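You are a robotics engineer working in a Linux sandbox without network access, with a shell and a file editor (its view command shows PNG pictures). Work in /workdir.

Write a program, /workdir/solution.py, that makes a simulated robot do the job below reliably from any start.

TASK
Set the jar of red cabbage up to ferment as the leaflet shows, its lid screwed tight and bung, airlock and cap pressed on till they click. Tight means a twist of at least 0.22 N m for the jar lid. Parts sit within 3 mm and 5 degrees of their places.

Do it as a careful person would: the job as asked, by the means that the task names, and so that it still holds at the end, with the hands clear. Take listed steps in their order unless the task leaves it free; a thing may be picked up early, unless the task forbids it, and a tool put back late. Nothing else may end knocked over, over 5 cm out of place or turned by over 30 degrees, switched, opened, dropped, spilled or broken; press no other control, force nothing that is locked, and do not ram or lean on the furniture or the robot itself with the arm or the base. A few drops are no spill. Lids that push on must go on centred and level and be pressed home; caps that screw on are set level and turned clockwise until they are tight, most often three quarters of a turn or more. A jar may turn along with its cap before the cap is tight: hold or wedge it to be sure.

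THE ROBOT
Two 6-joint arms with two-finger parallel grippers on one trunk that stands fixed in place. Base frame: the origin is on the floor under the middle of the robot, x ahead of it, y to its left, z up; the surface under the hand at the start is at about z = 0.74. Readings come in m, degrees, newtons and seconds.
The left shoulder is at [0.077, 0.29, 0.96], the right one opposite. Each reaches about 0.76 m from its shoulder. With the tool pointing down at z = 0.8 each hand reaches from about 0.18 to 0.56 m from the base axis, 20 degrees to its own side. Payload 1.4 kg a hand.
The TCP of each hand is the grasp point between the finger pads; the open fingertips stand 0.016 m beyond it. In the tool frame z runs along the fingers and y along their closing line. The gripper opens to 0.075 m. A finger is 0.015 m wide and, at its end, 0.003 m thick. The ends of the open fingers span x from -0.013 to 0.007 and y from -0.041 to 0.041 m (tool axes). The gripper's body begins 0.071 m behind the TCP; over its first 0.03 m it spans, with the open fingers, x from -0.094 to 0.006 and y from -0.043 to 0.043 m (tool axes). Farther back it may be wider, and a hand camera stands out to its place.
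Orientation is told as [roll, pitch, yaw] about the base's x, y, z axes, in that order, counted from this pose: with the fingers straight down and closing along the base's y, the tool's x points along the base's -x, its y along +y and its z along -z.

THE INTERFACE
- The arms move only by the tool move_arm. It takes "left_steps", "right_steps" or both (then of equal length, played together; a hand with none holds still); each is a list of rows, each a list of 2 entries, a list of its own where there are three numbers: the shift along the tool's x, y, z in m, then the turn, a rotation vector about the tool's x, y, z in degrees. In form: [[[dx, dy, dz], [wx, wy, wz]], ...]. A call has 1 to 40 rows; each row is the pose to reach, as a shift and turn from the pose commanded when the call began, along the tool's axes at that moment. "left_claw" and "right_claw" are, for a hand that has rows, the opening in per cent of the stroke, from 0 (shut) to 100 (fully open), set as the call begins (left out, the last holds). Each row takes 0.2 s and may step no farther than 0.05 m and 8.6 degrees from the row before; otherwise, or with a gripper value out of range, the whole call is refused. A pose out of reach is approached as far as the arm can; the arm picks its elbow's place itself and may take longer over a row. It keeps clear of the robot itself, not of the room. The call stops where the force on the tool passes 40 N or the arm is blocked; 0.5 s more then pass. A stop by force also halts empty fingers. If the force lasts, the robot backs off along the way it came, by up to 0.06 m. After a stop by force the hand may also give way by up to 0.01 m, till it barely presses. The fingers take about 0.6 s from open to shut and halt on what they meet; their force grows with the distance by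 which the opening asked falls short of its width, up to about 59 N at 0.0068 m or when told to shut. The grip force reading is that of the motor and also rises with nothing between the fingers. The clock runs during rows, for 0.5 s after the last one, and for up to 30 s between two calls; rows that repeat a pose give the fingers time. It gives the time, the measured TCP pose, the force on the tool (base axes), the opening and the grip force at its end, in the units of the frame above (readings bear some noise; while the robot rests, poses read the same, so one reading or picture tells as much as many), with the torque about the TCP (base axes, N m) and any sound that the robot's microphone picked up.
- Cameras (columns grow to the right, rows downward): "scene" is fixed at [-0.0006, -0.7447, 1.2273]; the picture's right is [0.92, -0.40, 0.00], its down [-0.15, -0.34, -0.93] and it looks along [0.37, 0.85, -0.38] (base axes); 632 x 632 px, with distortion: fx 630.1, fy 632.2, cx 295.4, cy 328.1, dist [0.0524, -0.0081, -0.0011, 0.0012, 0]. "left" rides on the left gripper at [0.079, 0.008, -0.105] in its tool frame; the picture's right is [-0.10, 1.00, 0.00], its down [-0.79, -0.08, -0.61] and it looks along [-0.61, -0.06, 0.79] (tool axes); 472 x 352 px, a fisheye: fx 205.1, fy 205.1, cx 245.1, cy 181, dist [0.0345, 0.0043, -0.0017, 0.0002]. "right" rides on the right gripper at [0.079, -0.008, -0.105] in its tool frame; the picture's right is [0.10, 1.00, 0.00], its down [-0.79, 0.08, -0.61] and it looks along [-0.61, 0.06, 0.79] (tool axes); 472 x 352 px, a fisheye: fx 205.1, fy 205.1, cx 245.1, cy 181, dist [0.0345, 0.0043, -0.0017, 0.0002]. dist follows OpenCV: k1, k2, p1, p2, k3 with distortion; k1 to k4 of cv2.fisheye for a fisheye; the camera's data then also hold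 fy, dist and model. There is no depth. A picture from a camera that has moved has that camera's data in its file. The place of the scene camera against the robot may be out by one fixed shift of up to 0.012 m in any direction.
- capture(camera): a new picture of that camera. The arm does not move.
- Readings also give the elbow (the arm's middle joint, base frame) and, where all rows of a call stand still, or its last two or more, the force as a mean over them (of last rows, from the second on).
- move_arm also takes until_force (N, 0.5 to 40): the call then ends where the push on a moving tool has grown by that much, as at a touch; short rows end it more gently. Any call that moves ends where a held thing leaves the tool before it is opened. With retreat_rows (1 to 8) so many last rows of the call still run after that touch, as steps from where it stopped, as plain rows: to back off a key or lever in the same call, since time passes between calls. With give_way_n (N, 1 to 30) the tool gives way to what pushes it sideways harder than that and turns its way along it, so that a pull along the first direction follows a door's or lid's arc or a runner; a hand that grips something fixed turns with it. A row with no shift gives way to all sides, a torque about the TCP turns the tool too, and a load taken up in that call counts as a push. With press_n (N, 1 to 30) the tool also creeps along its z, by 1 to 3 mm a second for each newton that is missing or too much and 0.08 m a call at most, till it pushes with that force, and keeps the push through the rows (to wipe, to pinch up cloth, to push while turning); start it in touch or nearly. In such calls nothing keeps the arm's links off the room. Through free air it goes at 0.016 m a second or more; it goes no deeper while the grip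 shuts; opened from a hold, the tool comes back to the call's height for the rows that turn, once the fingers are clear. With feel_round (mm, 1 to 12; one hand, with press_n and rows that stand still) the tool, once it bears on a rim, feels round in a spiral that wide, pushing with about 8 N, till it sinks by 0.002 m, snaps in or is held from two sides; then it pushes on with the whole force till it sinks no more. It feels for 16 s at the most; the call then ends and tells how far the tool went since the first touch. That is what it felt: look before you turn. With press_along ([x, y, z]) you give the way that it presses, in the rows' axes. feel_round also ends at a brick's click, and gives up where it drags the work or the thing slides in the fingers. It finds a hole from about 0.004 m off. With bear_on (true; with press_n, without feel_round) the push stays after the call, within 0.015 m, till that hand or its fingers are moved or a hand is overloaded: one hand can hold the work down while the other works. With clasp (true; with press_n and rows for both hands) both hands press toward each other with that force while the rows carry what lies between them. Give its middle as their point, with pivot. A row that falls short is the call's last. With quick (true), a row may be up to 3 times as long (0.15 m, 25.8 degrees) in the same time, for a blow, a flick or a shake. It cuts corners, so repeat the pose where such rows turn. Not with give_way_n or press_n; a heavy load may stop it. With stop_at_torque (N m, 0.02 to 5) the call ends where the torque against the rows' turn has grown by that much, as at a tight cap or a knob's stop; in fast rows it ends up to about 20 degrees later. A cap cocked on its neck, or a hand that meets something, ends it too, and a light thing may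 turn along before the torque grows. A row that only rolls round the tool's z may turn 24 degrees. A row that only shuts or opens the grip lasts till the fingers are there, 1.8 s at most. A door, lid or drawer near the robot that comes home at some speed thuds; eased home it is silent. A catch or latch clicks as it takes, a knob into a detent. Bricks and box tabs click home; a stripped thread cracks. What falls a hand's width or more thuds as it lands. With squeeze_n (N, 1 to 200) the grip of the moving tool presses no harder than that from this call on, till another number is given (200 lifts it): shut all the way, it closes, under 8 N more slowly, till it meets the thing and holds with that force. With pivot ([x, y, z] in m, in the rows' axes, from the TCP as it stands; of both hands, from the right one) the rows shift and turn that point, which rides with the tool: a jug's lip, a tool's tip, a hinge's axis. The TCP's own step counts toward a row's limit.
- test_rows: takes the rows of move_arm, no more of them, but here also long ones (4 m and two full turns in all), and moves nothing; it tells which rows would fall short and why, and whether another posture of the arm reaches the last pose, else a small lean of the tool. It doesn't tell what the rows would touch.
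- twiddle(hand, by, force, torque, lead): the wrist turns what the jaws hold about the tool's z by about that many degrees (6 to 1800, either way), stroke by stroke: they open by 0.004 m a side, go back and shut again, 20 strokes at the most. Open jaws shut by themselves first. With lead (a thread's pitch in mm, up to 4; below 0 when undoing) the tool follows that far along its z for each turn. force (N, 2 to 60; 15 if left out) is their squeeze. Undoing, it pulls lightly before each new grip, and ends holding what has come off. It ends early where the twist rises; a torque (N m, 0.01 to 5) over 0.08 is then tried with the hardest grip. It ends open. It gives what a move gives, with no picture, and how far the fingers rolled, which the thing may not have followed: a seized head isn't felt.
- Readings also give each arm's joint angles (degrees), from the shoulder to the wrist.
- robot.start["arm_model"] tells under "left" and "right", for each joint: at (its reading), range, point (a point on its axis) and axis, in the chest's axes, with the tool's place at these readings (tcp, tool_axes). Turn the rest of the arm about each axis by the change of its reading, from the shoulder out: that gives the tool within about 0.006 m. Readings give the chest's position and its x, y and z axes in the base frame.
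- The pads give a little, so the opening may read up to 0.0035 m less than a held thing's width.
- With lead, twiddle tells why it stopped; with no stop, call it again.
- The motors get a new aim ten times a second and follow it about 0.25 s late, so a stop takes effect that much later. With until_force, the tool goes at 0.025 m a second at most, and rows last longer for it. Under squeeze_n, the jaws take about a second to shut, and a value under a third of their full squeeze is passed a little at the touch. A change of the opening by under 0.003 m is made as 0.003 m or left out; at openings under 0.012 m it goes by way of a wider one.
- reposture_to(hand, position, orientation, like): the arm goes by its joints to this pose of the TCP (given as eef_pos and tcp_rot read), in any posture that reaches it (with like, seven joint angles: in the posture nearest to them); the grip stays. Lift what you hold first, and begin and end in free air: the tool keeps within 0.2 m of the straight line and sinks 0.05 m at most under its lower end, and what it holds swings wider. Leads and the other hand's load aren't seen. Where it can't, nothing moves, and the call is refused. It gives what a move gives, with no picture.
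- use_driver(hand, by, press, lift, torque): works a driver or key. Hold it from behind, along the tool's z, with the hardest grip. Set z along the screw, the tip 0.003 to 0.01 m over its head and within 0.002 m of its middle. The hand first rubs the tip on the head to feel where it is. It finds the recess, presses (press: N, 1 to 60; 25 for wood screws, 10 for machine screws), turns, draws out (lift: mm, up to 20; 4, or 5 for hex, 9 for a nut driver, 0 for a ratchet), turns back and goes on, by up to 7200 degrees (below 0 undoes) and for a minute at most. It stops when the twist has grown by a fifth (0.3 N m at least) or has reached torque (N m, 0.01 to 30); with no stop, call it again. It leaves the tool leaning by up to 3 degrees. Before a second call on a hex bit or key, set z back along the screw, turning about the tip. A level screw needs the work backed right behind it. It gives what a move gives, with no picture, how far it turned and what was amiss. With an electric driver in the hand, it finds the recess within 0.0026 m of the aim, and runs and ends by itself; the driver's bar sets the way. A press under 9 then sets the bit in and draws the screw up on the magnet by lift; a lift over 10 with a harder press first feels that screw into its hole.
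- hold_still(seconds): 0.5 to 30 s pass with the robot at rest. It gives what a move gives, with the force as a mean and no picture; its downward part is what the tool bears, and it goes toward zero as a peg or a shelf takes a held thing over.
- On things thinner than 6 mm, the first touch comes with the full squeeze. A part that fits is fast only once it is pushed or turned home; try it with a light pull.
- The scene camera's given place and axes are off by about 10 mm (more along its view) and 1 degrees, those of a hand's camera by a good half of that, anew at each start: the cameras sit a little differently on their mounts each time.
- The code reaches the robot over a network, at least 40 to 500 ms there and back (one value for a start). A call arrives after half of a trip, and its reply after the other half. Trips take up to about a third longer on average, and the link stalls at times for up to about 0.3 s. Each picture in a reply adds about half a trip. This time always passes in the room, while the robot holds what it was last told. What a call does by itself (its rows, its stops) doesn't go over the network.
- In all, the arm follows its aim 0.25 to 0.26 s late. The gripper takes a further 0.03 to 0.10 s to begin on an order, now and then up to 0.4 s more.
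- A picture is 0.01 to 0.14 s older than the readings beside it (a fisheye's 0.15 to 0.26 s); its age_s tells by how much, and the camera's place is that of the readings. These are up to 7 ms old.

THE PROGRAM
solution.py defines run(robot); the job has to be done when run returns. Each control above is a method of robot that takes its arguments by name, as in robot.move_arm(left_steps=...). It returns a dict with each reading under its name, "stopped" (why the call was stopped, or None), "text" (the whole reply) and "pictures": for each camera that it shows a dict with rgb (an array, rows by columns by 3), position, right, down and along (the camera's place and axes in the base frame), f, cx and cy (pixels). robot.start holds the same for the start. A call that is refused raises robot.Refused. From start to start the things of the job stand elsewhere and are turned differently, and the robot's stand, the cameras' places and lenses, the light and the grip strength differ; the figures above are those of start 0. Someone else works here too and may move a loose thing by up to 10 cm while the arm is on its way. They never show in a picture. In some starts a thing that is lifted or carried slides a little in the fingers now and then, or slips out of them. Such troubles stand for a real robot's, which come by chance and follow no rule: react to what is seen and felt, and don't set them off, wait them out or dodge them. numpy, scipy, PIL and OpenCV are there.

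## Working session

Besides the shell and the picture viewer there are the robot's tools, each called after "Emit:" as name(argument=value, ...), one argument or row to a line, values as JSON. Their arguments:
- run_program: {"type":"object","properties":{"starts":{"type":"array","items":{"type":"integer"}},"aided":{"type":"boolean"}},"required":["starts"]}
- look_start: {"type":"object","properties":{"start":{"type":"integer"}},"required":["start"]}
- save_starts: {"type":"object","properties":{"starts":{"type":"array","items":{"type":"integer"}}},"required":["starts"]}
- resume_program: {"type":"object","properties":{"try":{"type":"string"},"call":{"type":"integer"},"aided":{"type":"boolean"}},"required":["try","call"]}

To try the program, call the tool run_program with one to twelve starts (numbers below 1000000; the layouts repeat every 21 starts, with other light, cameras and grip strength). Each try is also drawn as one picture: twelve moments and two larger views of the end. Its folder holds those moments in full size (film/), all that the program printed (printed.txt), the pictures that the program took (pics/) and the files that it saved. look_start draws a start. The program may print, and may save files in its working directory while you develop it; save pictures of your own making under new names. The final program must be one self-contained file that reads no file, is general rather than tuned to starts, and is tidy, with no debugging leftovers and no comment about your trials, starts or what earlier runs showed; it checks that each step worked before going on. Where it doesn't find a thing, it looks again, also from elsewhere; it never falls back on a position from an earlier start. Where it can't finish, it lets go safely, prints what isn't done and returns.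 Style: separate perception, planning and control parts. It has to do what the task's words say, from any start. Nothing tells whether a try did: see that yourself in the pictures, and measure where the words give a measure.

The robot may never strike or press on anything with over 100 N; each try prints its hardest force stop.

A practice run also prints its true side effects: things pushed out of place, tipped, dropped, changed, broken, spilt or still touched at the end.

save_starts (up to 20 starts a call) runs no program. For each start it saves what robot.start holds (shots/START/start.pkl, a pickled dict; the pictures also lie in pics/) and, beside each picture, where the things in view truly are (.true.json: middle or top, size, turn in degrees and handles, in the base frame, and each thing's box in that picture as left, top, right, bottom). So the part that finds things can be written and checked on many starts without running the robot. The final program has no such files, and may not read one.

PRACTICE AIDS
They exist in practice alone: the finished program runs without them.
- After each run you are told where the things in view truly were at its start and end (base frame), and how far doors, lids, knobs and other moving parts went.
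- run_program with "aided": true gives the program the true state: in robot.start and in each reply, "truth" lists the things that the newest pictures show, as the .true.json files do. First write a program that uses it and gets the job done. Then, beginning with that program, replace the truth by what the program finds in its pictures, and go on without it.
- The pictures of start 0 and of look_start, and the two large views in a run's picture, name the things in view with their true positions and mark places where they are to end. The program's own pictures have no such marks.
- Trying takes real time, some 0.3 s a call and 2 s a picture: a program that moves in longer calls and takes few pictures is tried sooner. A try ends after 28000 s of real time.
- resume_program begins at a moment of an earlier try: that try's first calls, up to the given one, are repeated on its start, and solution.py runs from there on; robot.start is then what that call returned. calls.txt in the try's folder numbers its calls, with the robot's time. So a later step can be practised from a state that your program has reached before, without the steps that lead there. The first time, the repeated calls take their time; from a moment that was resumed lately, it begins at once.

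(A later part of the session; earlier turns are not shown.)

```bash
cd /workdir; cat src/28_survey.py src/30_planning.py
```

```text
PARTS = ("grid", "weight 1", "weight 2", "lid", "bung", "airlock", "float", "cap")
MAP_STEP = 0.01
MAP_X, MAP_Y = np.meshgrid(np.arange(0.0, 1.1, MAP_STEP), np.arange(-0.8, 0.8, MAP_STEP), indexing="ij")
LEAFLET_WIDTH, LEAFLET_HEIGHT, LEAFLET_LEAN = 0.42, 0.265, 0.53


def best_places(sightings, count, radius):
    """The places on the table that most pictures agree on, from one list of blobs for each picture."""
    places = np.array([blob.place[:2] for blobs in sightings for blob in blobs]).reshape(-1, 2)
    votes = np.array([np.exp(-np.log(blob.size / 0.9) ** 2 / 0.15) for blobs in sightings for blob in blobs])
    found = []
    while len(found) < count and len(places):
        closeness = np.exp(-((places[:, None] - places) ** 2).sum(2) / radius ** 2) * votes
        best = closeness[np.argmax(closeness.sum(1))]
        if best.sum() < 1.2:
            break
        found.append(best @ places / best.sum())
        keep = np.linalg.norm(places - found[-1], axis=1) > min(1.5 * radius, 0.07)
        places, votes = places[keep], votes[keep]
    return found


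def build_map(world, moments):
    """Find the things on the table and calibrate the arms with them. Returns the names not found."""
    views = [view for moment in moments for view in moment.views.values()]
    names = ("jar", "stand") + PARTS
    for radius, tolerances in ((0.05, (25, 10, 4)), (0.02, (6, 3))):
        for moment in moments:
            world.aim_views(moment)
        blobs = {kind: {view: find_blobs(view, kind) for view in views} for kind in map(blob_kind, names)}
        world.things = {}
        for kind, sightings in blobs.items():
            group = [name for name in names if blob_kind(name) == kind]
            for name, place in zip(group, best_places(sightings.values(), len(group), radius)):
                world.put(name, standing(place), spread(50, 0.2, 0.1))

        def measure(moment, camera, local, tolerance):
            view, terms = moment.views[camera], {}
            for name, T in local.items():
                expected = view.pixels_of(carry(T, UP * blob_height(blob_kind(name))))
                pixels = [blob.pixel for blob in blobs[blob_kind(name)][view]]
                if pixels:
                    pixel = min(pixels, key=lambda p: np.linalg.norm(p - expected))
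                    terms[name] = blob_equations(view, name, pixel, tolerance * view.focal[0] / 205)
            return terms

        world.absorb(moments, measure, tolerances, keep=False)
    if "airlock" in world.things:
        T, _ = best_lying_pose(views, "airlock", world.things["airlock"].pose[:2, 3])
        world.put("airlock", T, spread(10, 0.3, 0.3, 15))
    world.observe(moments)
    world.leaflet = find_leaflet(views)
    world.free_table = table_map(views)
    return [name for name in names if name not in world.things]


def overlap(views, kind, T):
    """How well a thing at T covers the pixels of its colour around it: 0 to 1."""
    common = union = 0
    for view in views:
        shape = silhouette(view, kind, T)
        near = np.zeros(shape.shape, np.uint8)
        ball = middle_of(kind, T) + 1.2 * max(radius_of(kind), height_of(kind) / 2) * SPHERE
        cv2.fillConvexPoly(near, cv2.convexHull(np.clip(view.project(ball), -999, 1999).astype(np.int32)), 1)
        own = view.mask(kind) & (near > 0)
        if own.sum() > 0.2 * shape.sum():
            weight = 1 / view.focal[0]
            common += weight * (own & shape).sum()
            union += weight * (own | shape & ~view.robot).sum()
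    return common / max(union, 1e-9)


SPHERE = unit(np.array([[x, y, z] for x in (-1, 0, 1) for y in (-1, 0, 1) for z in (-1, 0, 1)], float))


def best_lying_pose(views, kind, place):
    """The lying pose whose outline best covers the patch around a place, and how well it does."""
    shape = SHAPES[kind]
    areas = [radius * (top - bottom) for radius, bottom, top in shape]
    off_middle = np.average([(bottom + top) / 2 for _, bottom, top in shape], weights=areas) - height_of(kind) / 2
    poses = [lying(kind, place - off_middle * np.array([np.cos(a), np.sin(a)]), a)
             for a in np.arange(0, 360, 12) * DEG]
    scores = [overlap(views, kind, T) for T in poses]
    return poses[int(np.argmax(scores))], max(scores)


def map_layer(view, image, z):
    return view.sample(image, view.project(np.dstack([MAP_X, MAP_Y, np.full(MAP_X.shape, z)])))


def table_map(views):
    """For each cell of the map, whether it is table top."""
    table = sum(map_layer(view, view.table, TABLE_Z) for view in views)
    other = sum(map_layer(view, ~view.table & ~view.robot, TABLE_Z) for view in views)
    return table > 0.5 * other + 0.5


def find_leaflet(views):
    """Pose of the middle of the leaflet's lower edge, with x pointing to its back; None if it isn't seen."""
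    papers = [cv2.morphologyEx(view.mask("paper").astype(np.uint8), cv2.MORPH_OPEN, np.ones((3, 3))) > 0
              for view in views]
    layers = {}
    for height in (-0.02, 0.015, 0.07, 0.13, 0.19, 0.245):
        votes = [map_layer(view, paper, TABLE_Z + height) - map_layer(view, view.table, TABLE_Z + height)
                 for view, paper in zip(views, papers)]
        layers[height] = (np.mean(votes, 0) * np.sign(height)).astype(np.float32)
    best = (0.0, None)
    along = np.linspace(-0.5, 0.5, 40) * (LEAFLET_WIDTH - 0.02)
    for yaw in np.arange(-90, 91, 3) * DEG:
        score = 0
        for height, layer in layers.items():
            face = np.c_[np.full(40, height * LEAFLET_LEAN), along] @ rot_z(yaw)[:2, :2].T
            kernel = np.zeros((61, 61), np.float32)
            np.add.at(kernel, tuple(np.round(face / MAP_STEP).astype(int).T + 30), 1 / 40)
            score = score + cv2.filter2D(layer, -1, kernel, borderType=cv2.BORDER_CONSTANT)
        cell = np.unravel_index(np.argmax(score), score.shape)
        if score[cell] > best[0]:
            best = (score[cell], pose(rot_z(yaw), (MAP_X[cell], MAP_Y[cell], TABLE_Z)))
    return best[1]


# =============================================================================
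# Planning: clearances, grasps and paths
# =============================================================================

# Spheres in the tool (x, y, z, radius) that cover a finger, with y counted from its pad, and the hand.
FINGER_SPHERES = MM * np.array([
    (4, 1.5, 13, 3), (-3, 1.5, 13, 3), (3, 2.5, 3, 4), (-12, 2, 3, 4), (2, 4, -10, 5), (-10, 3, -10, 5),
    (-22, 2, -10, 5), (0, 7, -24, 8), (-15, 5, -24, 8), (-32, 3, -24, 8), (-3, 11, -40, 13),
    (-22, 8, -40, 12), (-42, 5, -38, 11), (-60, 4, -42, 11), (-80, 3, -48, 11), (-4, 13, -54, 16),
    (-30, 10, -54, 15), (-55, 6, -54, 13)])
HAND_SPHERES = MM * np.array(
    [(x, y, -76, 22) for x in (-10, -44, -78) for y in (-28, 0, 28)]
    + [(-44, 0, z, 38) for z in (-105, -140, -175)]
    + [(88, -8, -117, 25), (88, 8, -117, 25), (55, 0, -125, 15), (20, 0, -125, 15)])
LINK_RADII = MM * np.array([50, 50, 55, 55, 50, 50, 50, 50, 45, 45])

BEAM = (np.array([-0.10, -0.485, 0.83]), np.array([0.16, 0.485, 0.90]))
NECK_RADIUS, JAR_HEIGHT = 0.043, 0.15
TRANSIT_GAP = 0.02

# The point of the tool that is put on a thing's axis.
GRASP_POINT = np.array([0.001, 0.0, 0.008])

# How a thing is gripped: height of the grasp, width there, play on each side of it, squeeze (N).
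Grip = namedtuple("Grip", "height width play squeeze")
GRIPS = {
    "grid": Grip(0.036, 0.011, 0.009, 25), "weight": Grip(0.0135, 0.054, 0.007, 30),
    "lid": Grip(0.026, 0.046, 0.008, 40), "bung": Grip(0.0275, 0.028, 0.008, 25),
    "airlock": Grip(0.055, 0.034, 0.009, 25), "float": Grip(0.033, 0.022, 0.008, 15),
    "cap": Grip(0.0135, 0.042, 0.008, 20),
}

HEADINGS = np.arange(-180, 180, 10) * DEG
TILTS = np.arange(-60, 141, 5) * DEG


def open_width(kind):
    return GRIPS[kind].width + 2 * GRIPS[kind].play


def hand_on(kind, heading, tilt):
    """Pose of the tool, in a thing's own axes, that grips it with this heading and tilt."""
    R = hand_rotation(heading, tilt)
    return pose(R, UP * GRIPS[kind].height - R @ GRASP_POINT)


def robot_spheres(world, side, q, opening, load=np.zeros((0, 4))):
    """Centres and radii of spheres that cover an arm, its hand and what that holds."""
    finger = FINGER_SPHERES + [0, opening / 2, 0, 0]
    spheres = np.vstack([finger, finger * [1, -1, 1, 1], HAND_SPHERES, load])
    tool = world.tool(side, q)
    hand = spheres[:, :3] @ np.swapaxes(tool[..., :3, :3], -1, -2) + tool[..., None, :3, 3]
    _, points, axes = arm_chain(side, q + world.joint_errors(side, q))
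    _, shoulder, elbow, wrist, palm, _ = np.moveaxis(points + world.errors[side][10:13], -2, 0)
    links = ([shoulder + share * (elbow - shoulder) for share in (0.5, 0.75, 1)]
             + [elbow + share * (wrist - elbow) for share in (0.25, 0.5, 0.75, 1)]
             + [(wrist + palm) / 2, palm, palm + 0.062 * axes[..., 4, :]])
    return np.concatenate([hand, np.stack(links, -2)], -2), np.r_[spheres[:, 3], LINK_RADII]


def load_spheres(kind, T):
    """Small spheres on the rims of a thing at pose T."""
    points = np.vstack([rim_points(radius, z, 10)[0] for radius, bottom, top in SHAPES[kind] for z in (bottom, top)])
    return np.c_[carry(T, points), np.full(len(points), 1 * MM)]


def ring_distance(points, inner, outer, bottom, top):
    radius = np.hypot(points[..., 0], points[..., 1])
    across = np.maximum(inner - radius, radius - outer)
    along = np.maximum(bottom - points[..., 2], points[..., 2] - top)
    return np.hypot(np.maximum(across, 0), np.maximum(along, 0)) + np.minimum(np.maximum(across, along), 0)


def solid_rings(kind):
    if kind == "jar":
        return [(NECK_RADIUS, radius_of("jar"), 0.0, JAR_HEIGHT), (-1, NECK_RADIUS, 0.0, height_of("cabbage"))]
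    if kind == "stand":
        return [(-1, 0.05, 0.0, height_of("stand"))]
    return [(-1, radius, bottom, top) for radius, bottom, top in SHAPES[kind]]


class Room:
    """What one arm has to keep clear of. moved gives things other poses; None takes them away."""

    def __init__(self, world, side, opening, q=None, moved=None, laden=True):
        self.world, self.side, self.opening, self.margin = world, side, opening, 0.0
        poses = {name: thing.pose for name, thing in world.things.items() if thing.holder is None}
        poses.update(moved or {})
        self.solids = [(inverse(T), solid_rings(world.things[name].kind))
                       for name, T in poses.items() if T is not None]
        self.load = np.vstack([np.zeros((0, 4))] + [load_spheres(thing.kind, thing.pose)
                              for thing in world.things.values() if laden and thing.holder == side])
        other = other_side(side)
        self.other_arm = robot_spheres(world, other, PARKED[other] if q is None else q[other], STROKE)

    def clearance(self, q):
        """The least gap between the arm and the room for each row of joint readings."""
        centres, radii = robot_spheres(self.world, self.side, np.atleast_2d(q), self.opening, self.load)
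        gaps = [centres[..., 2] - TABLE_Z, length(centres - np.clip(centres, *BEAM))]
        for back, rings in self.solids:
            local = carry(back, centres)
            gaps += [ring_distance(local, *ring) for ring in rings]
        for base in ARM_BASE.values():
            gaps.append(ring_distance(centres - base, -1, 0.06, -0.07, 0.03))
        if self.world.leaflet is not None:
            x, y, z = np.moveaxis(carry(inverse(self.world.leaflet), centres), -1, 0)
            gaps.append(np.max([(LEAFLET_LEAN * z - x) / np.hypot(1, LEAFLET_LEAN), x - 0.2,
                                np.abs(y) - LEAFLET_WIDTH / 2, z - LEAFLET_HEIGHT], 0) - 0.012)
        gap = (np.min(gaps, 0) - radii).min(-1)
        others, other_radii = self.other_arm
        near = length(centres - others.mean(0)).min(-1) < 0.45
        apart = length(centres[near][:, ::2, None] - others[::2]) - radii[::2, None] - other_radii[::2]
        gap[near] = np.minimum(gap[near], apart.min((1, 2), initial=1) - 0.03)
        return gap - self.margin

    def strain(self, T, lifts=(0.0,)):
        """How awkward each tool pose is, also when raised by each lift; infinite if it can't be had."""
        flat = T.reshape(-1, 4, 4)
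        cost = np.zeros(len(flat))
        for lift in lifts:
            rows = np.flatnonzero(np.isfinite(cost))
            q = self.world.joints_for(self.side, shifted(flat[rows], lift * UP))
            slack, gap = joint_room(q), np.zeros(len(rows))
            if (slack > 0).any():
                gap[slack > 0] = self.clearance(q[slack > 0])
            each = (np.exp(-np.maximum(slack, 0) / (5 * DEG)) + np.exp(-np.maximum(gap, 0) / (2 * MM))
                    + 0.15 * q[:, 4] ** 2 + 0.04 * q[:, 5] ** 2)
            cost[rows] = np.where(gap > 0, np.maximum(cost[rows], each), np.inf)
        return cost.reshape(T.shape[:-2])


def is_upright(T):
    return T[2, 2] > 0.8


def grasp_options(kind, T):
    """Tool poses that grip a thing at T with a level closing line: one row for each of the TILTS."""
    if abs(T[2, 2]) > 0.8:
        headings = HEADINGS
    else:
        headings = heading_of(T[2, :2]) + np.array([0, np.pi])
    return T @ hand_on(kind, headings, TILTS[:, None])


def pick_lift(kind, T):
    """How far over its grasp the hand stops to look at a thing."""
    return 0.035 + (height_of(kind) - GRIPS[kind].height if is_upright(T) else radius_of(kind))


def pick_strains(world, side, name, T):
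    """For each of the TILTS, the easiest way to pick a thing from T or put it there, and its strain."""
    kind = world.things[name].kind
    options = grasp_options(kind, T)
    lift = pick_lift(kind, T)
    strain = Room(world, side, open_width(kind), moved={name: T}, laden=False).strain(options, (0, lift / 3, lift))
    best = strain.argmin(1)
    return options[np.arange(len(best)), best], strain.min(1)


def place_strains(world, side, name, seat, lifts):
    """For each of the TILTS, the strain of bringing a thing to its seat with the best heading."""
    kind = world.things[name].kind
    room = Room(world, side, GRIPS[kind].width + 2 * RELEASE_PLAY, moved={name: None}, laden=False)
    return room.strain(grasp_options(kind, seat), lifts).min(1) + 0.25 * np.minimum(np.abs(TILTS), 1.2) ** 2


RELEASE_PLAY = 0.003
Pick = namedtuple("Pick", "side hand relay")


def plan_pick(world, name, seat, lifts, sides=SIDES):
    """How to pick a thing up so that it can go to its seat, if need be by way of a place on the table."""
    here = world.things[name].pose
    picks = {side: pick_strains(world, side, name, here) for side in sides}
    places = {side: place_strains(world, side, name, seat, lifts) for side in SIDES}
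    best, plan = np.inf, None
    for side, (hands, strain) in picks.items():
        total = strain + places[side]
        if total.min() < best:
            best, plan = total.min(), Pick(side, hands[total.argmin()], None)
    if best < RELAY_STRAIN or not any(np.isfinite(strain).any() for _, strain in picks.values()):
        return plan
    for spot in relay_spots(world, name):
        there = {side: pick_strains(world, side, name, spot)[1] for side in SIDES}
        onward = min((there[side] + places[side]).min() for side in SIDES)
        for side, (hands, strain) in picks.items():
            first = strain + there[side] + 0.25 * np.minimum(np.abs(TILTS), 1.2) ** 2
            if 0.3 * first.min() + onward + RELAY_COST < best:
                best, plan = 0.3 * first.min() + onward + RELAY_COST, Pick(side, hands[first.argmin()], spot)
    return plan


RELAY_STRAIN, RELAY_COST = 1.8, 0.6


def free_places(world, name):
    """Places on the table's middle, the roomiest first, where a thing can be put down for a while."""
    kind = world.things[name].kind
    size = max(radius_of(kind), height_of(kind) / 2)
    top = cv2.morphologyEx(world.free_table.astype(np.uint8), cv2.MORPH_CLOSE, np.ones((15, 15), np.uint8))
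    room = cv2.distanceTransform(top, cv2.DIST_L2, 5) * MAP_STEP - 0.02
    cells = np.dstack([MAP_X, MAP_Y])
    for other, thing in world.things.items():
        if other != name and thing.holder is None:
            reach = 0.07 if thing.kind in ("jar", "stand") else max(radius_of(thing.kind), height_of(thing.kind) / 2)
            room = np.minimum(room, length(cells - middle_of(thing.kind, thing.pose)[:2]) - reach)
    room[(MAP_X < 0.24) | (MAP_X > 0.56) | (np.abs(MAP_Y) > 0.4)] = 0
    places = []
    while len(places) < 14 and room.max() > size + 0.015:
        places.append(cells[np.unravel_index(room.argmax(), room.shape)])
        room[length(cells - places[-1]) < 0.07] = 0
    return places


def relay_spots(world, name):
    thing = world.things[name]
    for place in free_places(world, name):
        if abs(thing.pose[2, 2]) > 0.8:
            yield pose(thing.pose[:3, :3], np.r_[place, thing.pose[2, 3]])
        else:
            for base in ARM_BASE.values():
                for turn in (-0.7, 0, 0.7):
                    yield lying(thing.kind, place, heading_of(place - base[:2]) + turn)


def plan_place(room, in_hand, seat, lifts):
    """The easiest tool pose that puts a held thing on its seat, turned any way about its axis."""
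    spins = HEADINGS if abs(seat[2, 2]) > 0.8 else np.arange(-180, 180, 2) * DEG
    options = seat @ pose(rot_z(spins)) @ inverse(in_hand)
    strain = room.strain(options, lifts) + 3 * np.abs(options[:, 2, 1])
    return options[strain.argmin()] if np.isfinite(strain.min()) else None


def plan_stroke(room, lid):
    """Tilt and first and last heading of the hand for a long, easy clockwise stroke on the lid's knob."""
    outward = heading_of(lid[:3, 3] - ARM_BASE[room.side])
    headings, tilts = outward + np.arange(-90, 91, 5) * DEG, np.arange(0, 66, 5) * DEG
    strain = room.strain(standing(lid[:2, 3], lid[2, 3]) @ hand_on("lid", headings, tilts[:, None]), (0, -0.008))
    best, plan = 0.0, None
    for tilt, row in zip(tilts, strain):
        for count in range(4, 26):
            worst = np.lib.stride_tricks.sliding_window_view(row, count + 1).max(1)
            merit = count / (1 + worst.min() + tilt ** 2) ** 2
            if merit > best:
                best, plan = merit, (tilt, headings[worst.argmin() + count], headings[worst.argmin()])
    return plan


def plan_view(room, point, across=None):
    """A tool pose from which the hand's camera sees a point from close by, at right angles to across."""
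    distance, heading, dip, bearing = np.meshgrid((0.17, 0.21, 0.26, 0.32, 0.4), HEADINGS,
                                                  np.array([5, 20, 35]) * DEG, np.array([10, 25]) * DEG)
    sight = hand_rotation(heading, np.pi / 2 - dip)[..., 2]
    R = hand_rotation(heading, np.pi / 2 - dip - bearing)
    options = pose(R, point - distance[..., None] * sight - R @ room.world.mounts[room.side][:3, 3])
    room.margin = 0.03
    cost = room.strain(options) + 6 * distance + 2 * (dip - 20 * DEG) ** 2
    room.margin = 0.0
    if across is not None:
        cost += 2 * np.cos(heading - across) ** 2
    return options.reshape(-1, 4, 4)[cost.argmin()] if np.isfinite(cost.min()) else None


def joint_line(start, goal, step):
    count = max(1, int(np.ceil(np.abs(goal - start).max() / step)))
    return start + np.outer(np.arange(1, count + 1) / count, goal - start)


def plan_path(room, start, goal):
    """Corners of a clear path in joint space, the goal included; None if none is found."""
    ends = np.array([start, goal])
    end_gaps, end_tools = room.clearance(ends), room.world.tool(room.side, ends)

    def is_clear(a, b):
        q = joint_line(a, b, 1.5 * DEG)
        away = length(forward(room.side, q)[:, None, :3, 3] - forward(room.side, ends)[:, :3, 3])
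        needed = np.minimum((end_gaps - 2 * MM + 0.15 * away).min(1), TRANSIT_GAP)
        return np.all(room.clearance(q) > needed)

    if is_clear(start, goal):
        return [goal]
    random = np.random.default_rng(0)
    raised = [room.world.joints_for(room.side, shifted(end_tools, UP * lift)) for lift in (0.03, 0.06, 0.12, 0.2)]
    for count, scatter in ((150, 0.15), (400, 0.4)):
        between = start + random.uniform(-0.1, 1.1, (count, 1)) * (goal - start)
        nodes = np.vstack(raised + [between + random.normal(0, scatter, (count, 6))])
        nodes = nodes[joint_room(nodes) > 0]
        nodes = np.vstack([ends, nodes[room.clearance(nodes) > TRANSIT_GAP]])
        costs = length((nodes[:, None] - nodes) * [1.5, 1.5, 1.2, 0.8, 0.6, 0.3]) + 0.1
        checked = set()
        for _ in range(300):
            previous = dijkstra(costs, indices=1, return_predecessors=True)[1]
            if previous[0] < 0:
                break
            route = [0]
            while route[-1] != 1:
                route.append(previous[route[-1]])
            for a, b in set(zip(route, route[1:])) - checked:
                checked.add((a, b))
                if not is_clear(nodes[a], nodes[b]):
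                    costs[a, b] = costs[b, a] = 0
            if all(costs[a, b] for a, b in zip(route, route[1:])):
                return list(nodes[route[1:]])
    return None
```

```bash
cd /workdir; cat src/40_control.py src/50_task.py
```

```text
# =============================================================================
# Control: moving, gripping and looking
# =============================================================================


class Trouble(Exception):
    """Something did not go as planned; the step may be tried anew."""


def read_pose(reply, side):
    R = Rotation.from_euler("xyz", reply[side + "_tcp_rot"], degrees=True).as_matrix()
    return pose(R @ FINGERS_DOWN, reply[side + "_eef_pos"])


def as_row(T):
    return [T[:3, 3].tolist(), (rot_vector(T[:3, :3]) / DEG).tolist()]


STILL = as_row(np.eye(4))

# How far each joint gives under a torque (rad per N m): in its motor, which is read, and beyond it.
MOTOR_GIVE = np.array([0.1, 0.1, 0.1, 4.0, 4.0, 5.0]) * DEG
LINK_GIVE = np.array([0.04, 0.05, 0.18, 0.4, 0.8, 0.5]) * DEG


class Rig:
    """The robot's arms and cameras. The tool poses that it takes and gives are true ones, as estimated."""

    def __init__(self, robot, world):
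        self.robot, self.world = robot, world
        self.opening = dict.fromkeys(SIDES, STROKE)
        self.white, self.sounds = {}, ""
        self._note(robot.start)
        self.given_mounts = {side: inverse(self.read[side]) @ View(robot.start["pictures"][side]).given_pose
                             for side in SIDES}

    def _note(self, reply):
        self.reply = reply
        self.sounds += str(reply.get("heard") or "")
        self.read = {side: read_pose(reply, side) for side in SIDES}
        self.q = {side: solve_joints(side, self.read[side]) for side in SIDES}

    def tool(self, side):
        return self.world.tool(side, self.q[side])

    def pose_of(self, name):
        return self.world.pose_of(name, self.q)

    def width(self, side):
        return self.reply[side + "_grip_width"]

    def force(self, side):
        return np.array(self.reply.get(side + "_mean force", self.reply[side + "_force"]))

    def room(self, side, **options):
        return Room(self.world, side, max(self.opening[side], self.width(side)), self.q, **options)

    def moment_of(self, pictures):
        views = {}
        for camera, picture in pictures.items():
            view = views[camera] = View(picture)
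            if camera in SIDES:
                self.read[camera] = view.given_pose @ inverse(self.given_mounts[camera])
                self.q[camera] = solve_joints(camera, self.read[camera])
            white = view.table_colour()
            if white is not None:
                self.white[camera] = white
            view.balance(self.white.get(camera, np.array([200.0, 190.0, 165.0])))
        return Moment(dict(self.q), views)

    def capture(self, *cameras):
        return self.moment_of({camera: self.robot.capture(camera=camera)["pictures"][camera] for camera in cameras})

    def command(self, side, rows, opening=None, **options):
        """One call of move_arm; returns why it stopped early, if it did."""
        if opening is not None:
            self.opening[side] = opening
            options[side + "_claw"] = float(np.clip(100 * opening / STROKE, 0, 100))
        self._note(self.robot.move_arm(**{side + "_steps": rows}, **options))
        return self.reply["stopped"]

    def follow(self, side, path, rest=2, opening=None, **options):
        """Run through rows of joint readings and rest at the last one."""
        path = list(path) + [path[-1]] * rest
        while path:
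            part, path = path[:40], path[40:]
            rows = inverse(self.read[side]) @ forward(side, np.array(part))
            stopped = self.command(side, [as_row(T) for T in rows], opening, **options)
            if stopped:
                return stopped
            opening = None
        return None

    def line(self, side, goal, step=0.012, **options):
        """Move the tool straight to a pose."""
        start = self.tool(side)
        twist = twist_between(start, goal)
        count = int(max(length(twist[:3]) / step, length(twist[3:]) / (3 * DEG))) + 1
        poses = np.array([nudged(start, twist * (i + 1) / count) for i in range(count)])
        return self.follow(side, self.world.joints_for(side, poses), **options)

    def settle(self, side, goal, tolerance=0.7 * MM, point=GRASP_POINT):
        """Move to a pose close by, and again while friction leaves a point of the tool off sideways."""
        for _ in range(4):
            self.line(side, goal)
            if length((carry(self.tool(side), point) - carry(goal, point))[:2]) < tolerance:
                break

    def travel(self, side, goal, opening=None):
        """Go to joint readings by a way that is clear of the room."""
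        room = self.room(side)
        room.opening = max(room.opening, opening or 0)
        corners = plan_path(room, self.q[side], goal)
        if corners is None:
            raise Trouble("no clear way for the " + side + " arm")
        path = [self.q[side]]
        for corner in corners:
            tools = forward(side, joint_line(path[-1], corner, 1 * DEG))
            steps = np.array([twist_between(a, b) for a, b in zip(tools, tools[1:])] + [np.zeros(6)])
            fastest = max(length(steps[:, :3]).max() / 0.035, length(steps[:, 3:]).max() / (7 * DEG), 1 / 6)
            path += list(joint_line(path[-1], corner, 1 * DEG / fastest)) + [corner]
        stopped = self.follow(side, path[1:], opening=opening)
        if stopped:
            raise Trouble("the " + side + " arm was stopped on its way: " + str(stopped))

    def go(self, side, T, opening=None):
        self.travel(side, self.world.joints_for(side, T), opening)

    def park(self, side):
        if np.abs(self.q[side] - PARKED[side]).max() > 2 * DEG:
            self.travel(side, PARKED[side])

    def lead(self, side, commanded, path, **options):
        """Like follow, but from a commanded pose that a load keeps apart from the read one; returns the new one."""
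        tools = forward(side, np.array(path))
        rows = [as_row(T) for T in inverse(commanded) @ tools]
        stopped = self.command(side, rows + rows[-1:] * 2, **options)
        if stopped:
            raise Trouble("the push was stopped: " + str(stopped))
        return tools[-1]

    def lead_to(self, side, commanded, goal):
        return self.lead(side, commanded, joint_line(solve_joints(side, commanded), goal, 3 * DEG))

    def loaded_joints(self, side, T, point, force):
        """Joints to command so that a point of the tool at T pushes straight down, and the torques per newton."""
        q = self.world.joints_for(side, T)
        torques = jacobian(side, q).T @ np.r_[-UP, np.cross(T[:3, :3] @ point, -UP)]
        return q + (MOTOR_GIVE + LINK_GIVE) * torques * force, torques

    def press(self, side, point, most, travel):
        """Push a point of the tool straight down, ever harder, till something snaps home.

        The soft wrist is led ahead by what it will give, so that the push has no sideways part.
        Ends unloaded; returns how far the point sank.
        """
        start, commanded, idle = self.tool(side), self.read[side], self.force(side)
        torques = self.loaded_joints(side, start, point, 0)[1]
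        give = torques @ ((MOTOR_GIVE + LINK_GIVE) * torques)
        sunk, force, felt, aside = 0.0, 0.0, np.zeros(3), np.zeros(3)
        while not self.snapped() and felt[2] < most and force < most + 8 and sunk < travel:
            force += min(2.5, (3 * MM if force < 2 else 8 * MM) / give)
            goal = self.loaded_joints(side, shifted(start, aside - sunk * UP), point, force)[0]
            commanded = self.lead_to(side, commanded, goal)
            felt = self.force(side) - idle
            bent = LINK_GIVE * torques * np.clip(felt[2], 0, force)
            depth = (carry(start, point) - carry(self.world.tool(side, self.q[side] - bent), point))[2]
            force, sunk = max(force - (depth - sunk) / give, 0), depth
            excess = max(length(felt[:2]) - 2 - 0.05 * force, 0)
            aside[:2] = np.clip(aside[:2] + 0.4 * MM * excess * unit(felt[:2]), -4 * MM, 4 * MM)
        self.lead_to(side, commanded, self.world.joints_for(side, shifted(start, aside - sunk * UP)))
        return sunk

    def snapped(self):
        return "snap" in self.sounds or "click" in self.sounds

    def shut(self, side, squeeze):
        self.command(side, [STILL] * 3, 0.0, squeeze_n=squeeze)
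        return self.width(side)

    def open(self, side, opening):
        self.command(side, [STILL] * 2, opening)


# =============================================================================
# The task
# =============================================================================

# Poses to survey the table from, for the left arm: bearing and distance from its base, height, twist, tilt.
SURVEY_POSES = ((-35, 0.22, 1.03, -30, 0), (-25, 0.30, 1.04, 0, 10), (-10, 0.40, 1.05, 35, 25),
                (10, 0.28, 1.03, -40, 8), (30, 0.22, 1.03, 0, 5))

# What each part goes onto, and heights of its bottom over the table: where it first meets that,
# where it has surely gone in, where the hand must be able to take it, and where it ends.
Fit = namedtuple("Fit", "base entry inside lowest rest")
FITS = {
    "grid": Fit("jar", 0.150, 0.140, 0.100, 0.100),
    "weight 1": Fit("grid", 0.146, 0.136, 0.134, 0.104),
    "weight 2": Fit("grid", 0.146, 0.136, 0.134, 0.120),
    "lid": Fit("jar", 0.150, 0.1465, 0.1385, 0.1385),
    "bung": Fit("lid", 0.1715, 0.1685, 0.157, 0.157),
    "airlock": Fit("bung", 0.187, 0.181, 0.165, 0.165),
    "float": Fit("airlock", 0.245, 0.235, 0.226, 0.198),
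    "cap": Fit("airlock", 0.245, 0.241, 0.232, 0.232),
}
STANDOFF = 0.022
THREAD_PITCH, THREAD_TURN = 0.004, 720 * DEG
TIGHT_TORQUE = 0.42


def survey_joints(side, bearing, distance, height, twist, tilt):
    bearing, twist = OUTWARD[side] * bearing * DEG, OUTWARD[side] * twist * DEG
    place = np.r_[ARM_BASE[side][:2] + distance * np.array([np.cos(bearing), np.sin(bearing)]), height]
    return solve_joints(side, pose(hand_rotation(bearing + twist, tilt * DEG), place))


class Job:
    def __init__(self, robot):
        self.world = World()
        self.rig = Rig(robot, self.world)
        self.first = self.rig.moment_of({side: robot.start["pictures"][side] for side in SIDES})
        self.stack = ["jar"]
        self.cameras = SIDES

    # ---- looking

    def survey(self):
        rig, world = self.rig, self.world
        moments = [self.first]
        rig.park("right")
        for side in SIDES:
            for values in SURVEY_POSES:
                rig.travel(side, survey_joints(side, *values))
                moments.append(rig.capture(side))
            rig.park(side)
            views = [moment.views[side] for moment in moments if side in moment.views]
            world.mounts[side] = calibrate_mount(views, rig.width(side), rig.given_mounts[side])
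        return build_map(world, moments)

    def look(self, *cameras):
        moment = self.rig.capture(*(cameras or self.cameras))
        self.world.observe([moment])
        return moment

    def post_observer(self, side, point):
        """Have the other hand's camera watch a point from the side, if it can."""
        rig, other = self.rig, other_side(side)
        rig.opening[other] = STROKE
        view = plan_view(rig.room(other), point, heading_of(rig.tool(side)[:3, 1]) + np.pi / 2)
        self.cameras = (side,)
        if view is not None:
            rig.go(other, view, STROKE)
            self.cameras = SIDES

    # ---- picking up

    def seat(self, name, height):
        base = self.world.things[FITS[name].base]
        return standing(carry(base.pose, UP * height_of(base.kind)), TABLE_Z + height)

    def lifts(self, name):
        fit = FITS[name]
        return np.linspace(0, fit.entry + STANDOFF - fit.lowest, 3)

    def pick(self, name, side, hand):
        rig, world = self.rig, self.world
        thing = world.things[name]
        grip = GRIPS[thing.kind]
        hold = inverse(thing.pose) @ hand
        lift = UP * pick_lift(thing.kind, thing.pose)
        rig.park(other_side(side))
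        rig.go(side, shifted(hand, lift), open_width(thing.kind))
        world.slide([name], (0, 0), 4 * MM)
        self.look(side)
        rig.line(side, shifted(thing.pose @ hold, lift / 3))
        self.look(side)
        rig.settle(side, thing.pose @ hold, 1.2 * MM)
        width = rig.shut(side, grip.squeeze)
        if not grip.width - 5 * MM < width < grip.width + 3 * MM:
            raise Trouble("the fingers missed the " + name)
        world.grip(name, side, rig.tool(side), grip.height)
        rig.line(side, shifted(rig.tool(side), lift))
        self.look(side)

    def take(self, name):
        plan = plan_pick(self.world, name, self.seat(name, FITS[name].lowest), self.lifts(name))
        if plan is None:
            raise Trouble("the " + name + " can't be gripped where it is")
        self.pick(name, plan.side, plan.hand)
        if plan.relay is not None:
            self.put_down(name, plan.relay)
            self.take(name)

    # ---- putting in place

    def hand_for(self, name, seat):
        """Tool pose near the present one at which a held thing is on the seat."""
        now = self.rig.pose_of(name)
        return pose(swing(now[:3, 2], seat[:3, 2]) @ now[:3, :3], seat[:3, 3]) @ inverse(self.world.things[name].pose)

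    def carry_over(self, name, seat, lifts):
        rig, thing = self.rig, self.world.things[name]
        hand = plan_place(rig.room(thing.holder, laden=False), thing.pose, seat, lifts)
        if hand is None:
            raise Trouble("no way to put the " + name + " there")
        rig.go(thing.holder, shifted(hand, UP * lifts[-1]))
        self.world.loosen(name, 2 * IN_HAND_SPREAD, GRIPS[thing.kind].height)

    def release(self, name, deviations):
        rig, thing = self.rig, self.world.things[name]
        side, T = thing.holder, rig.pose_of(name)
        rig.open(side, GRIPS[thing.kind].width + 2 * RELEASE_PLAY)
        self.world.put(name, T, deviations)

    def withdraw(self, side, height=0.04):
        self.rig.line(side, shifted(self.rig.tool(side), UP * height))

    def put_down(self, name, spot):
        rig, world, thing = self.rig, self.world, self.world.things[name]
        side = thing.holder
        self.carry_over(name, spot, (0, 0.04))
        self.look(side)
        rig.line(side, self.hand_for(name, shifted(spot, 5 * MM * UP)))
        rig.line(side, self.hand_for(name, shifted(spot, -1 * MM * UP)))
        self.release(name, spread(2, 0.3, 0.3, 0.01 if is_upright(spot) else 3))
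        thing.pose = pose(spot[:3, :3], np.r_[thing.pose[:2, 3], spot[2, 3]])
        self.withdraw(side, pick_lift(thing.kind, spot))
        self.look(side)

    def offset(self, name):
        """Where the bottom of a part is: sideways from its place, and over the table."""
        return self.rig.pose_of(name)[:3, 3] - self.seat(name, 0)[:3, 3]

    def enter(self, name):
        """Line a held part up over its place and lower it till it has gone in."""
        rig, world, fit = self.rig, self.world, FITS[name]
        thing = world.things[name]
        side = thing.holder
        for _ in range(5):
            for _ in range(3):
                rig.settle(side, self.hand_for(name, self.seat(name, fit.entry + 4 * MM)), point=thing.pose[:3, 3])
                self.look()
                if length(self.offset(name)[:2]) < 0.9 * MM:
                    break
            rig.line(side, self.hand_for(name, self.seat(name, fit.inside - 1.5 * MM)), step=3 * MM)
            self.look()
            if self.offset(name)[2] < (fit.entry + 2 * fit.inside) / 3 + 0.5 * MM:
                return
            self.withdraw(side, 6 * MM)
            world.loosen(name, IN_HAND_SPREAD, GRIPS[thing.kind].height)
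        raise Trouble("the " + name + " doesn't go in")

    def lower(self, name):
        """Take a part that has gone in as far down as the fingers have room."""
        rig, fit = self.rig, FITS[name]
        thing = self.world.things[name]
        room = rig.room(thing.holder, laden=False)
        room.opening = GRIPS[thing.kind].width + 2 * RELEASE_PLAY
        heights = np.arange(self.offset(name)[2], fit.rest - 1.5 * MM, -1 * MM)
        hands = np.array([self.hand_for(name, self.seat(name, height)) for height in heights])
        q = self.world.joints_for(thing.holder, hands)
        free = ((room.clearance(q) > 2 * MM) & (joint_room(q) > 0)) | (heights > fit.lowest - 1.5 * MM)
        rig.line(thing.holder, hands[np.cumprod(free).sum() - 1], step=6 * MM)

    def press_home(self, name):
        rig, thing = self.rig, self.world.things[name]
        rig.shut(thing.holder, 40)
        rig.press(thing.holder, thing.pose[:3, 3], 32, self.offset(name)[2] - FITS[name].rest + 5 * MM)
        if not rig.snapped():
            raise Trouble("the " + name + " didn't click")

    def fit(self, name):
        rig, world, fit = self.rig, self.world, FITS[name]
        self.take(name)
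        side = world.things[name].holder
        self.carry_over(name, self.seat(name, fit.lowest), self.lifts(name))
        self.post_observer(side, self.seat(name, fit.entry)[:3, 3])
        world.slide(self.stack, (0, 0), 3 * MM)
        self.look()
        rig.sounds = ""
        self.enter(name)
        if name == "lid":
            self.screw_lid(side)
        else:
            (self.press_home if name in ("bung", "airlock", "cap") else self.lower)(name)
            self.release(name, spread(1, 1, 1))
        world.attach(name, fit.base, fit.rest, spread(1.0 if name in ("grid", "weight 1", "weight 2", "float") else 0.3, 1, 0.4))
        self.stack.append(name)
        world.slide(self.stack, (0, 0), 2 * MM)
        self.withdraw(side, max(0.04, fit.entry - fit.lowest))
        self.look()
        if name in ("weight 2", "float"):
            for hidden in ("grid", "weight 1", "weight 2", name):
                world.things[hidden].watched = False

    # ---- the lid

    def screw_lid(self, side):
        rig, world = self.rig, self.world
        self.release("lid", spread(0.5, 0.5, 0.3))
        world.attach("lid", "jar", FITS["lid"].inside, spread(0.3, 0.5, 0.3))
        rig.open(side, open_width("lid"))
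        rig.park(other_side(side))
        tilt, first, last = plan_stroke(rig.room(side), world.things["lid"].pose)
        turned, idle = 0.0, []

        def hand(heading, angle):
            lid = world.things["lid"].pose
            height = FITS["lid"].inside - min(angle, THREAD_TURN) * THREAD_PITCH / (2 * np.pi)
            return standing(lid[:2, 3], TABLE_Z + height) @ hand_on("lid", heading, tilt)

        while turned < THREAD_TURN + 60 * DEG:
            now = heading_of(rig.tool(side)[:3, 1]) - np.pi / 2
            now = (first + last) / 2 + wrap(now - (first + last) / 2)
            rig.line(side, hand(now, turned))
            rig.follow(side, [world.joints_for(side, hand(h[0], turned)) for h in joint_line(np.array([now]), np.array([first]), 6 * DEG)])
            world.slide(self.stack + ["lid"], (0, 0), 1 * MM)
            world.loosen("lid", spread(0, 1, 0))
            self.look(side)
            rig.settle(side, hand(first, turned), 1.2 * MM)
            rig.shut(side, GRIPS["lid"].squeeze)
            commanded, heading = rig.read[side], first
            while heading > last + 1 * DEG:
                closing = turned > THREAD_TURN - 45 * DEG
                sweep = min(heading - last, 5 * DEG if closing else min(30 * DEG, THREAD_TURN - 40 * DEG - turned))
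                force = 10 if closing else 3
                steps = np.linspace(0, sweep, int(sweep / (5 * DEG)) + 2)
                path = [rig.loaded_joints(side, hand(heading - a, turned + a), GRASP_POINT, force)[0] for a in steps]
                commanded = rig.lead(side, commanded, list(joint_line(solve_joints(side, commanded), path[0], 3 * DEG)) + path[1:])
                heading, turned = heading - sweep, turned + sweep
                torque = rig.reply[side + "_ft_torque"][2]
                if not closing:
                    idle.append(torque)
                if torque - np.median(idle) > TIGHT_TORQUE:
                    break
            rig.lead_to(side, commanded, world.joints_for(side, hand(heading, turned)))
            rig.open(side, open_width("lid"))
            if torque - np.median(idle) > TIGHT_TORQUE:
                return
        raise Trouble("the lid doesn't get tight")


def run(robot):
    job = Job(robot)
    job.survey()
    for name in PARTS:
        job.fit(name)
```

```bash
cd /workdir; cat dev/build.py dev/harness.py dev/full.py; ls dev runs
```

```text
import glob,sys
def source(): return ''.join(open(f).read() for f in sorted(glob.glob('/workdir/src/*.py'))).rstrip()+'\n'
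if __name__=='__main__':
    s=source()
    open('/workdir/dev/sol.py','w').write(s)
    if len(sys.argv)>1 and sys.argv[1]=='final': open('/workdir/solution.py','w').write(s)
    elif len(sys.argv)>1: open('/workdir/solution.py','w').write(s+'\n\n'+open('/workdir/dev/harness.py').read()+''.join(open(f).read() for f in sys.argv[2:]))
# ---------------------------------------------------------------- dev harness
import pickle as _pk, sys as _sys, traceback as _tb, time as _time
np.set_printoptions(precision=1,suppress=True,linewidth=200)
_NM={'pickle weight':'weight','jar lid':'lid','rubber bung':'bung','airlock float':'float','airlock cap':'cap','pickling jar':'jar','pressing grid':'grid','airlock':'airlock','airlock stand':'stand','leaflet':'leaflet'}
class Spy:
    def __init__(s,robot):
        s._r=robot;s.start=robot.start;s.Refused=robot.Refused;s.n=0;s.log=[('start',{},robot.start)];s.f=open('trace.txt','w');s.truth=robot.start.get('truth');s.looks=[]
    def say(s,*a):
        print(*a,file=s.f,flush=True)
    def __getattr__(s,name):
        fn=getattr(s._r,name)
        def call(**kw):
            r=fn(**kw);s.n+=1;s.log.append((name,kw,r));s.truth=r.get('truth',s.truth)
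            if name=='capture': s.say('#%d capture %s'%(s.n,kw['camera']));return r
            sd='left' if 'left_steps' in kw or kw.get('hand')=='left' else 'right'
            rows=kw.get(sd+'_steps');o={k:(np.round(v,2).tolist() if not isinstance(v,str) else v) for k,v in kw.items() if not k.endswith('_steps')}
            extra={k:v for k,v in r.items() if not k.startswith(('left','right','chest')) and k not in('t','text','pictures','truth','stopped')}
            s.say('#%d t%.0f %s %s n%d d%s %s -> p%s F%s M%s w%.1f g%.0f %s %s'%(s.n,r['t'],name[:4],sd[0],len(rows or []),np.array(rows[-1][0])*1000 if rows else '',o or '',np.array(r[sd+'_eef_pos'])*1000,np.array(r.get(sd+'_mean force',r[sd+'_force'])),r[sd+'_ft_torque'],r[sd+'_grip_width']*1000,r[sd+'_grasp_force'],'STOP '+str(r['stopped']) if r['stopped'] else '',extra or ''))
            return r
        return call
    def close(s):
        _pk.dump(s.log,open('log.pkl','wb'));_pk.dump(s.looks,open('looks.pkl','wb'))
def state_of(job):
    w=job.world
    d={k:v for k,v in w.__dict__.items() if k!='things'}
    d['things']={n:dict(t.__dict__) for n,t in w.things.items()}
    return _pk.loads(_pk.dumps(dict(world=d,rig={k:v for k,v in job.rig.__dict__.items() if k in('opening','white','given_mounts')},job={k:v for k,v in job.__dict__.items() if k not in('world','rig','first','spy')})))
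def world_from(d,w=None):
    w=w or World();w.__dict__.update(_pk.loads(_pk.dumps(d)));th=w.things;w.things={}
    for n,x in th.items():
        t=Thing(x['kind'],x['pose']);t.__dict__.update(x);w.things[n]=t
    return w
def checkpoint(job,tag):
    _pk.dump(state_of(job),open('state_%s.pkl'%tag,'wb'));job.spy.say('== checkpoint',tag,job.spy.n)
def restore(robot,path):
    st=_pk.load(open('/workdir/runs/'+path,'rb'));spy=Spy(robot)
    pics=_pk.load(open('/workdir/shots/0/start.pkl','rb'))['pictures']
    spy.start=dict(robot.start,pictures=pics)
    job=Job(spy);job.spy=spy;world_from(st['world'],job.world);job.rig.__dict__.update(st['rig']);job.__dict__.update(st['job']);job.rig._note(robot.start)
    return job
def fresh(robot):
    spy=Spy(robot);job=Job(spy);job.spy=spy;return job
def true_of(job,name):
    if not job.spy.truth or name not in job.world.things: return None
    k=job.world.things[name].kind;m=middle_of(k,job.rig.pose_of(name))
    c=[x for x in job.spy.truth if _NM.get(x['name'])==k]
    return min(c,key=lambda x:np.linalg.norm(np.array(x['centre'])-m)) if c else None
def compare(job,name,ref='jar'):
    a,b=true_of(job,name),true_of(job,ref)
    if a is None or b is None: return name+' no truth'
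    T=job.rig.pose_of(name);est=(middle_of(job.world.things[name].kind,T)-job.rig.pose_of(ref)[:3,3])*1000
    tr=(np.array(a['centre'])-np.r_[b['centre'][:2],b['foot_top_z'][0]])*1000
    return '%s true%s tilt%s est%s tilt%.1f err%s'%(name,tr,a['tilt'],est,angle_between(T[:3,2],UP)/DEG,est-tr)
_observe=World.observe
def _spy_observe(self,moments,*a,**k):
    job=_JOB[0]
    if job is None or len(moments)>1: return _observe(self,moments,*a,**k)
    before=state_of(job)['world'];r=_observe(self,moments,*a,**k);m=moments[0]
    job.spy.looks.append(dict(n=job.spy.n,q=m.q,cams=list(m.views),white=dict(job.rig.white),before=before,after=state_of(job)['world']))
    job.spy.say('   seen',' '.join('%s.%s:%.1f/%.1f'%(c[0],n.replace('weight ','w'),*v) for (c,n),v in m.shares.items() if v[0]>0.1))
    for n,t in self.things.items():
        if t.holder: job.spy.say('   held',compare(job,n),'inhand',carry(t.pose,UP*GRIPS[t.kind].height)*1000,'sd',self.doubt(n)[:3]*1000)
    return r
World.observe=_spy_observe
_JOB=[None]
def guarded(job,fn):
    _JOB[0]=job
    try: fn(job)
    except Exception: _tb.print_exc(file=_sys.stdout)
    finally: job.spy.close()
def steps(job):
    print('missing',job.survey());checkpoint(job,'survey')
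    for name in PARTS:
        job.spy.say('=====',name)
        job.fit(name);job.spy.say('=====',compare(job,name));print(compare(job,name));checkpoint(job,name.replace(' ',''))
    for s in SIDES: job.rig.park(s)
def run(robot): guarded(fresh(robot),steps)
dev:
__pycache__
build.py
cal1.py
cal2.py
cal3.py
cal4.py
cal_run.py
cam.py
e1.py
e2.py
e3.py
e4.py
e5.py
e6.py
e7.py
e8.py
fing.pkl
fing.py
full.py
harness.py
kin.py
kin0.py
lay.py
leaf.py
mont.py
ov.py
sol.py
stiff.py
stiff2.py
t_plan.py
t_survey.py
v1.py
vis.py

runs:
003_start1
004_start0
005_start0
005_start15
005_start9
006_start0
007_start0
008_start0
009_start0
010_start0
011_start0
012_start0
013_start0
014_start0
015_start0
```

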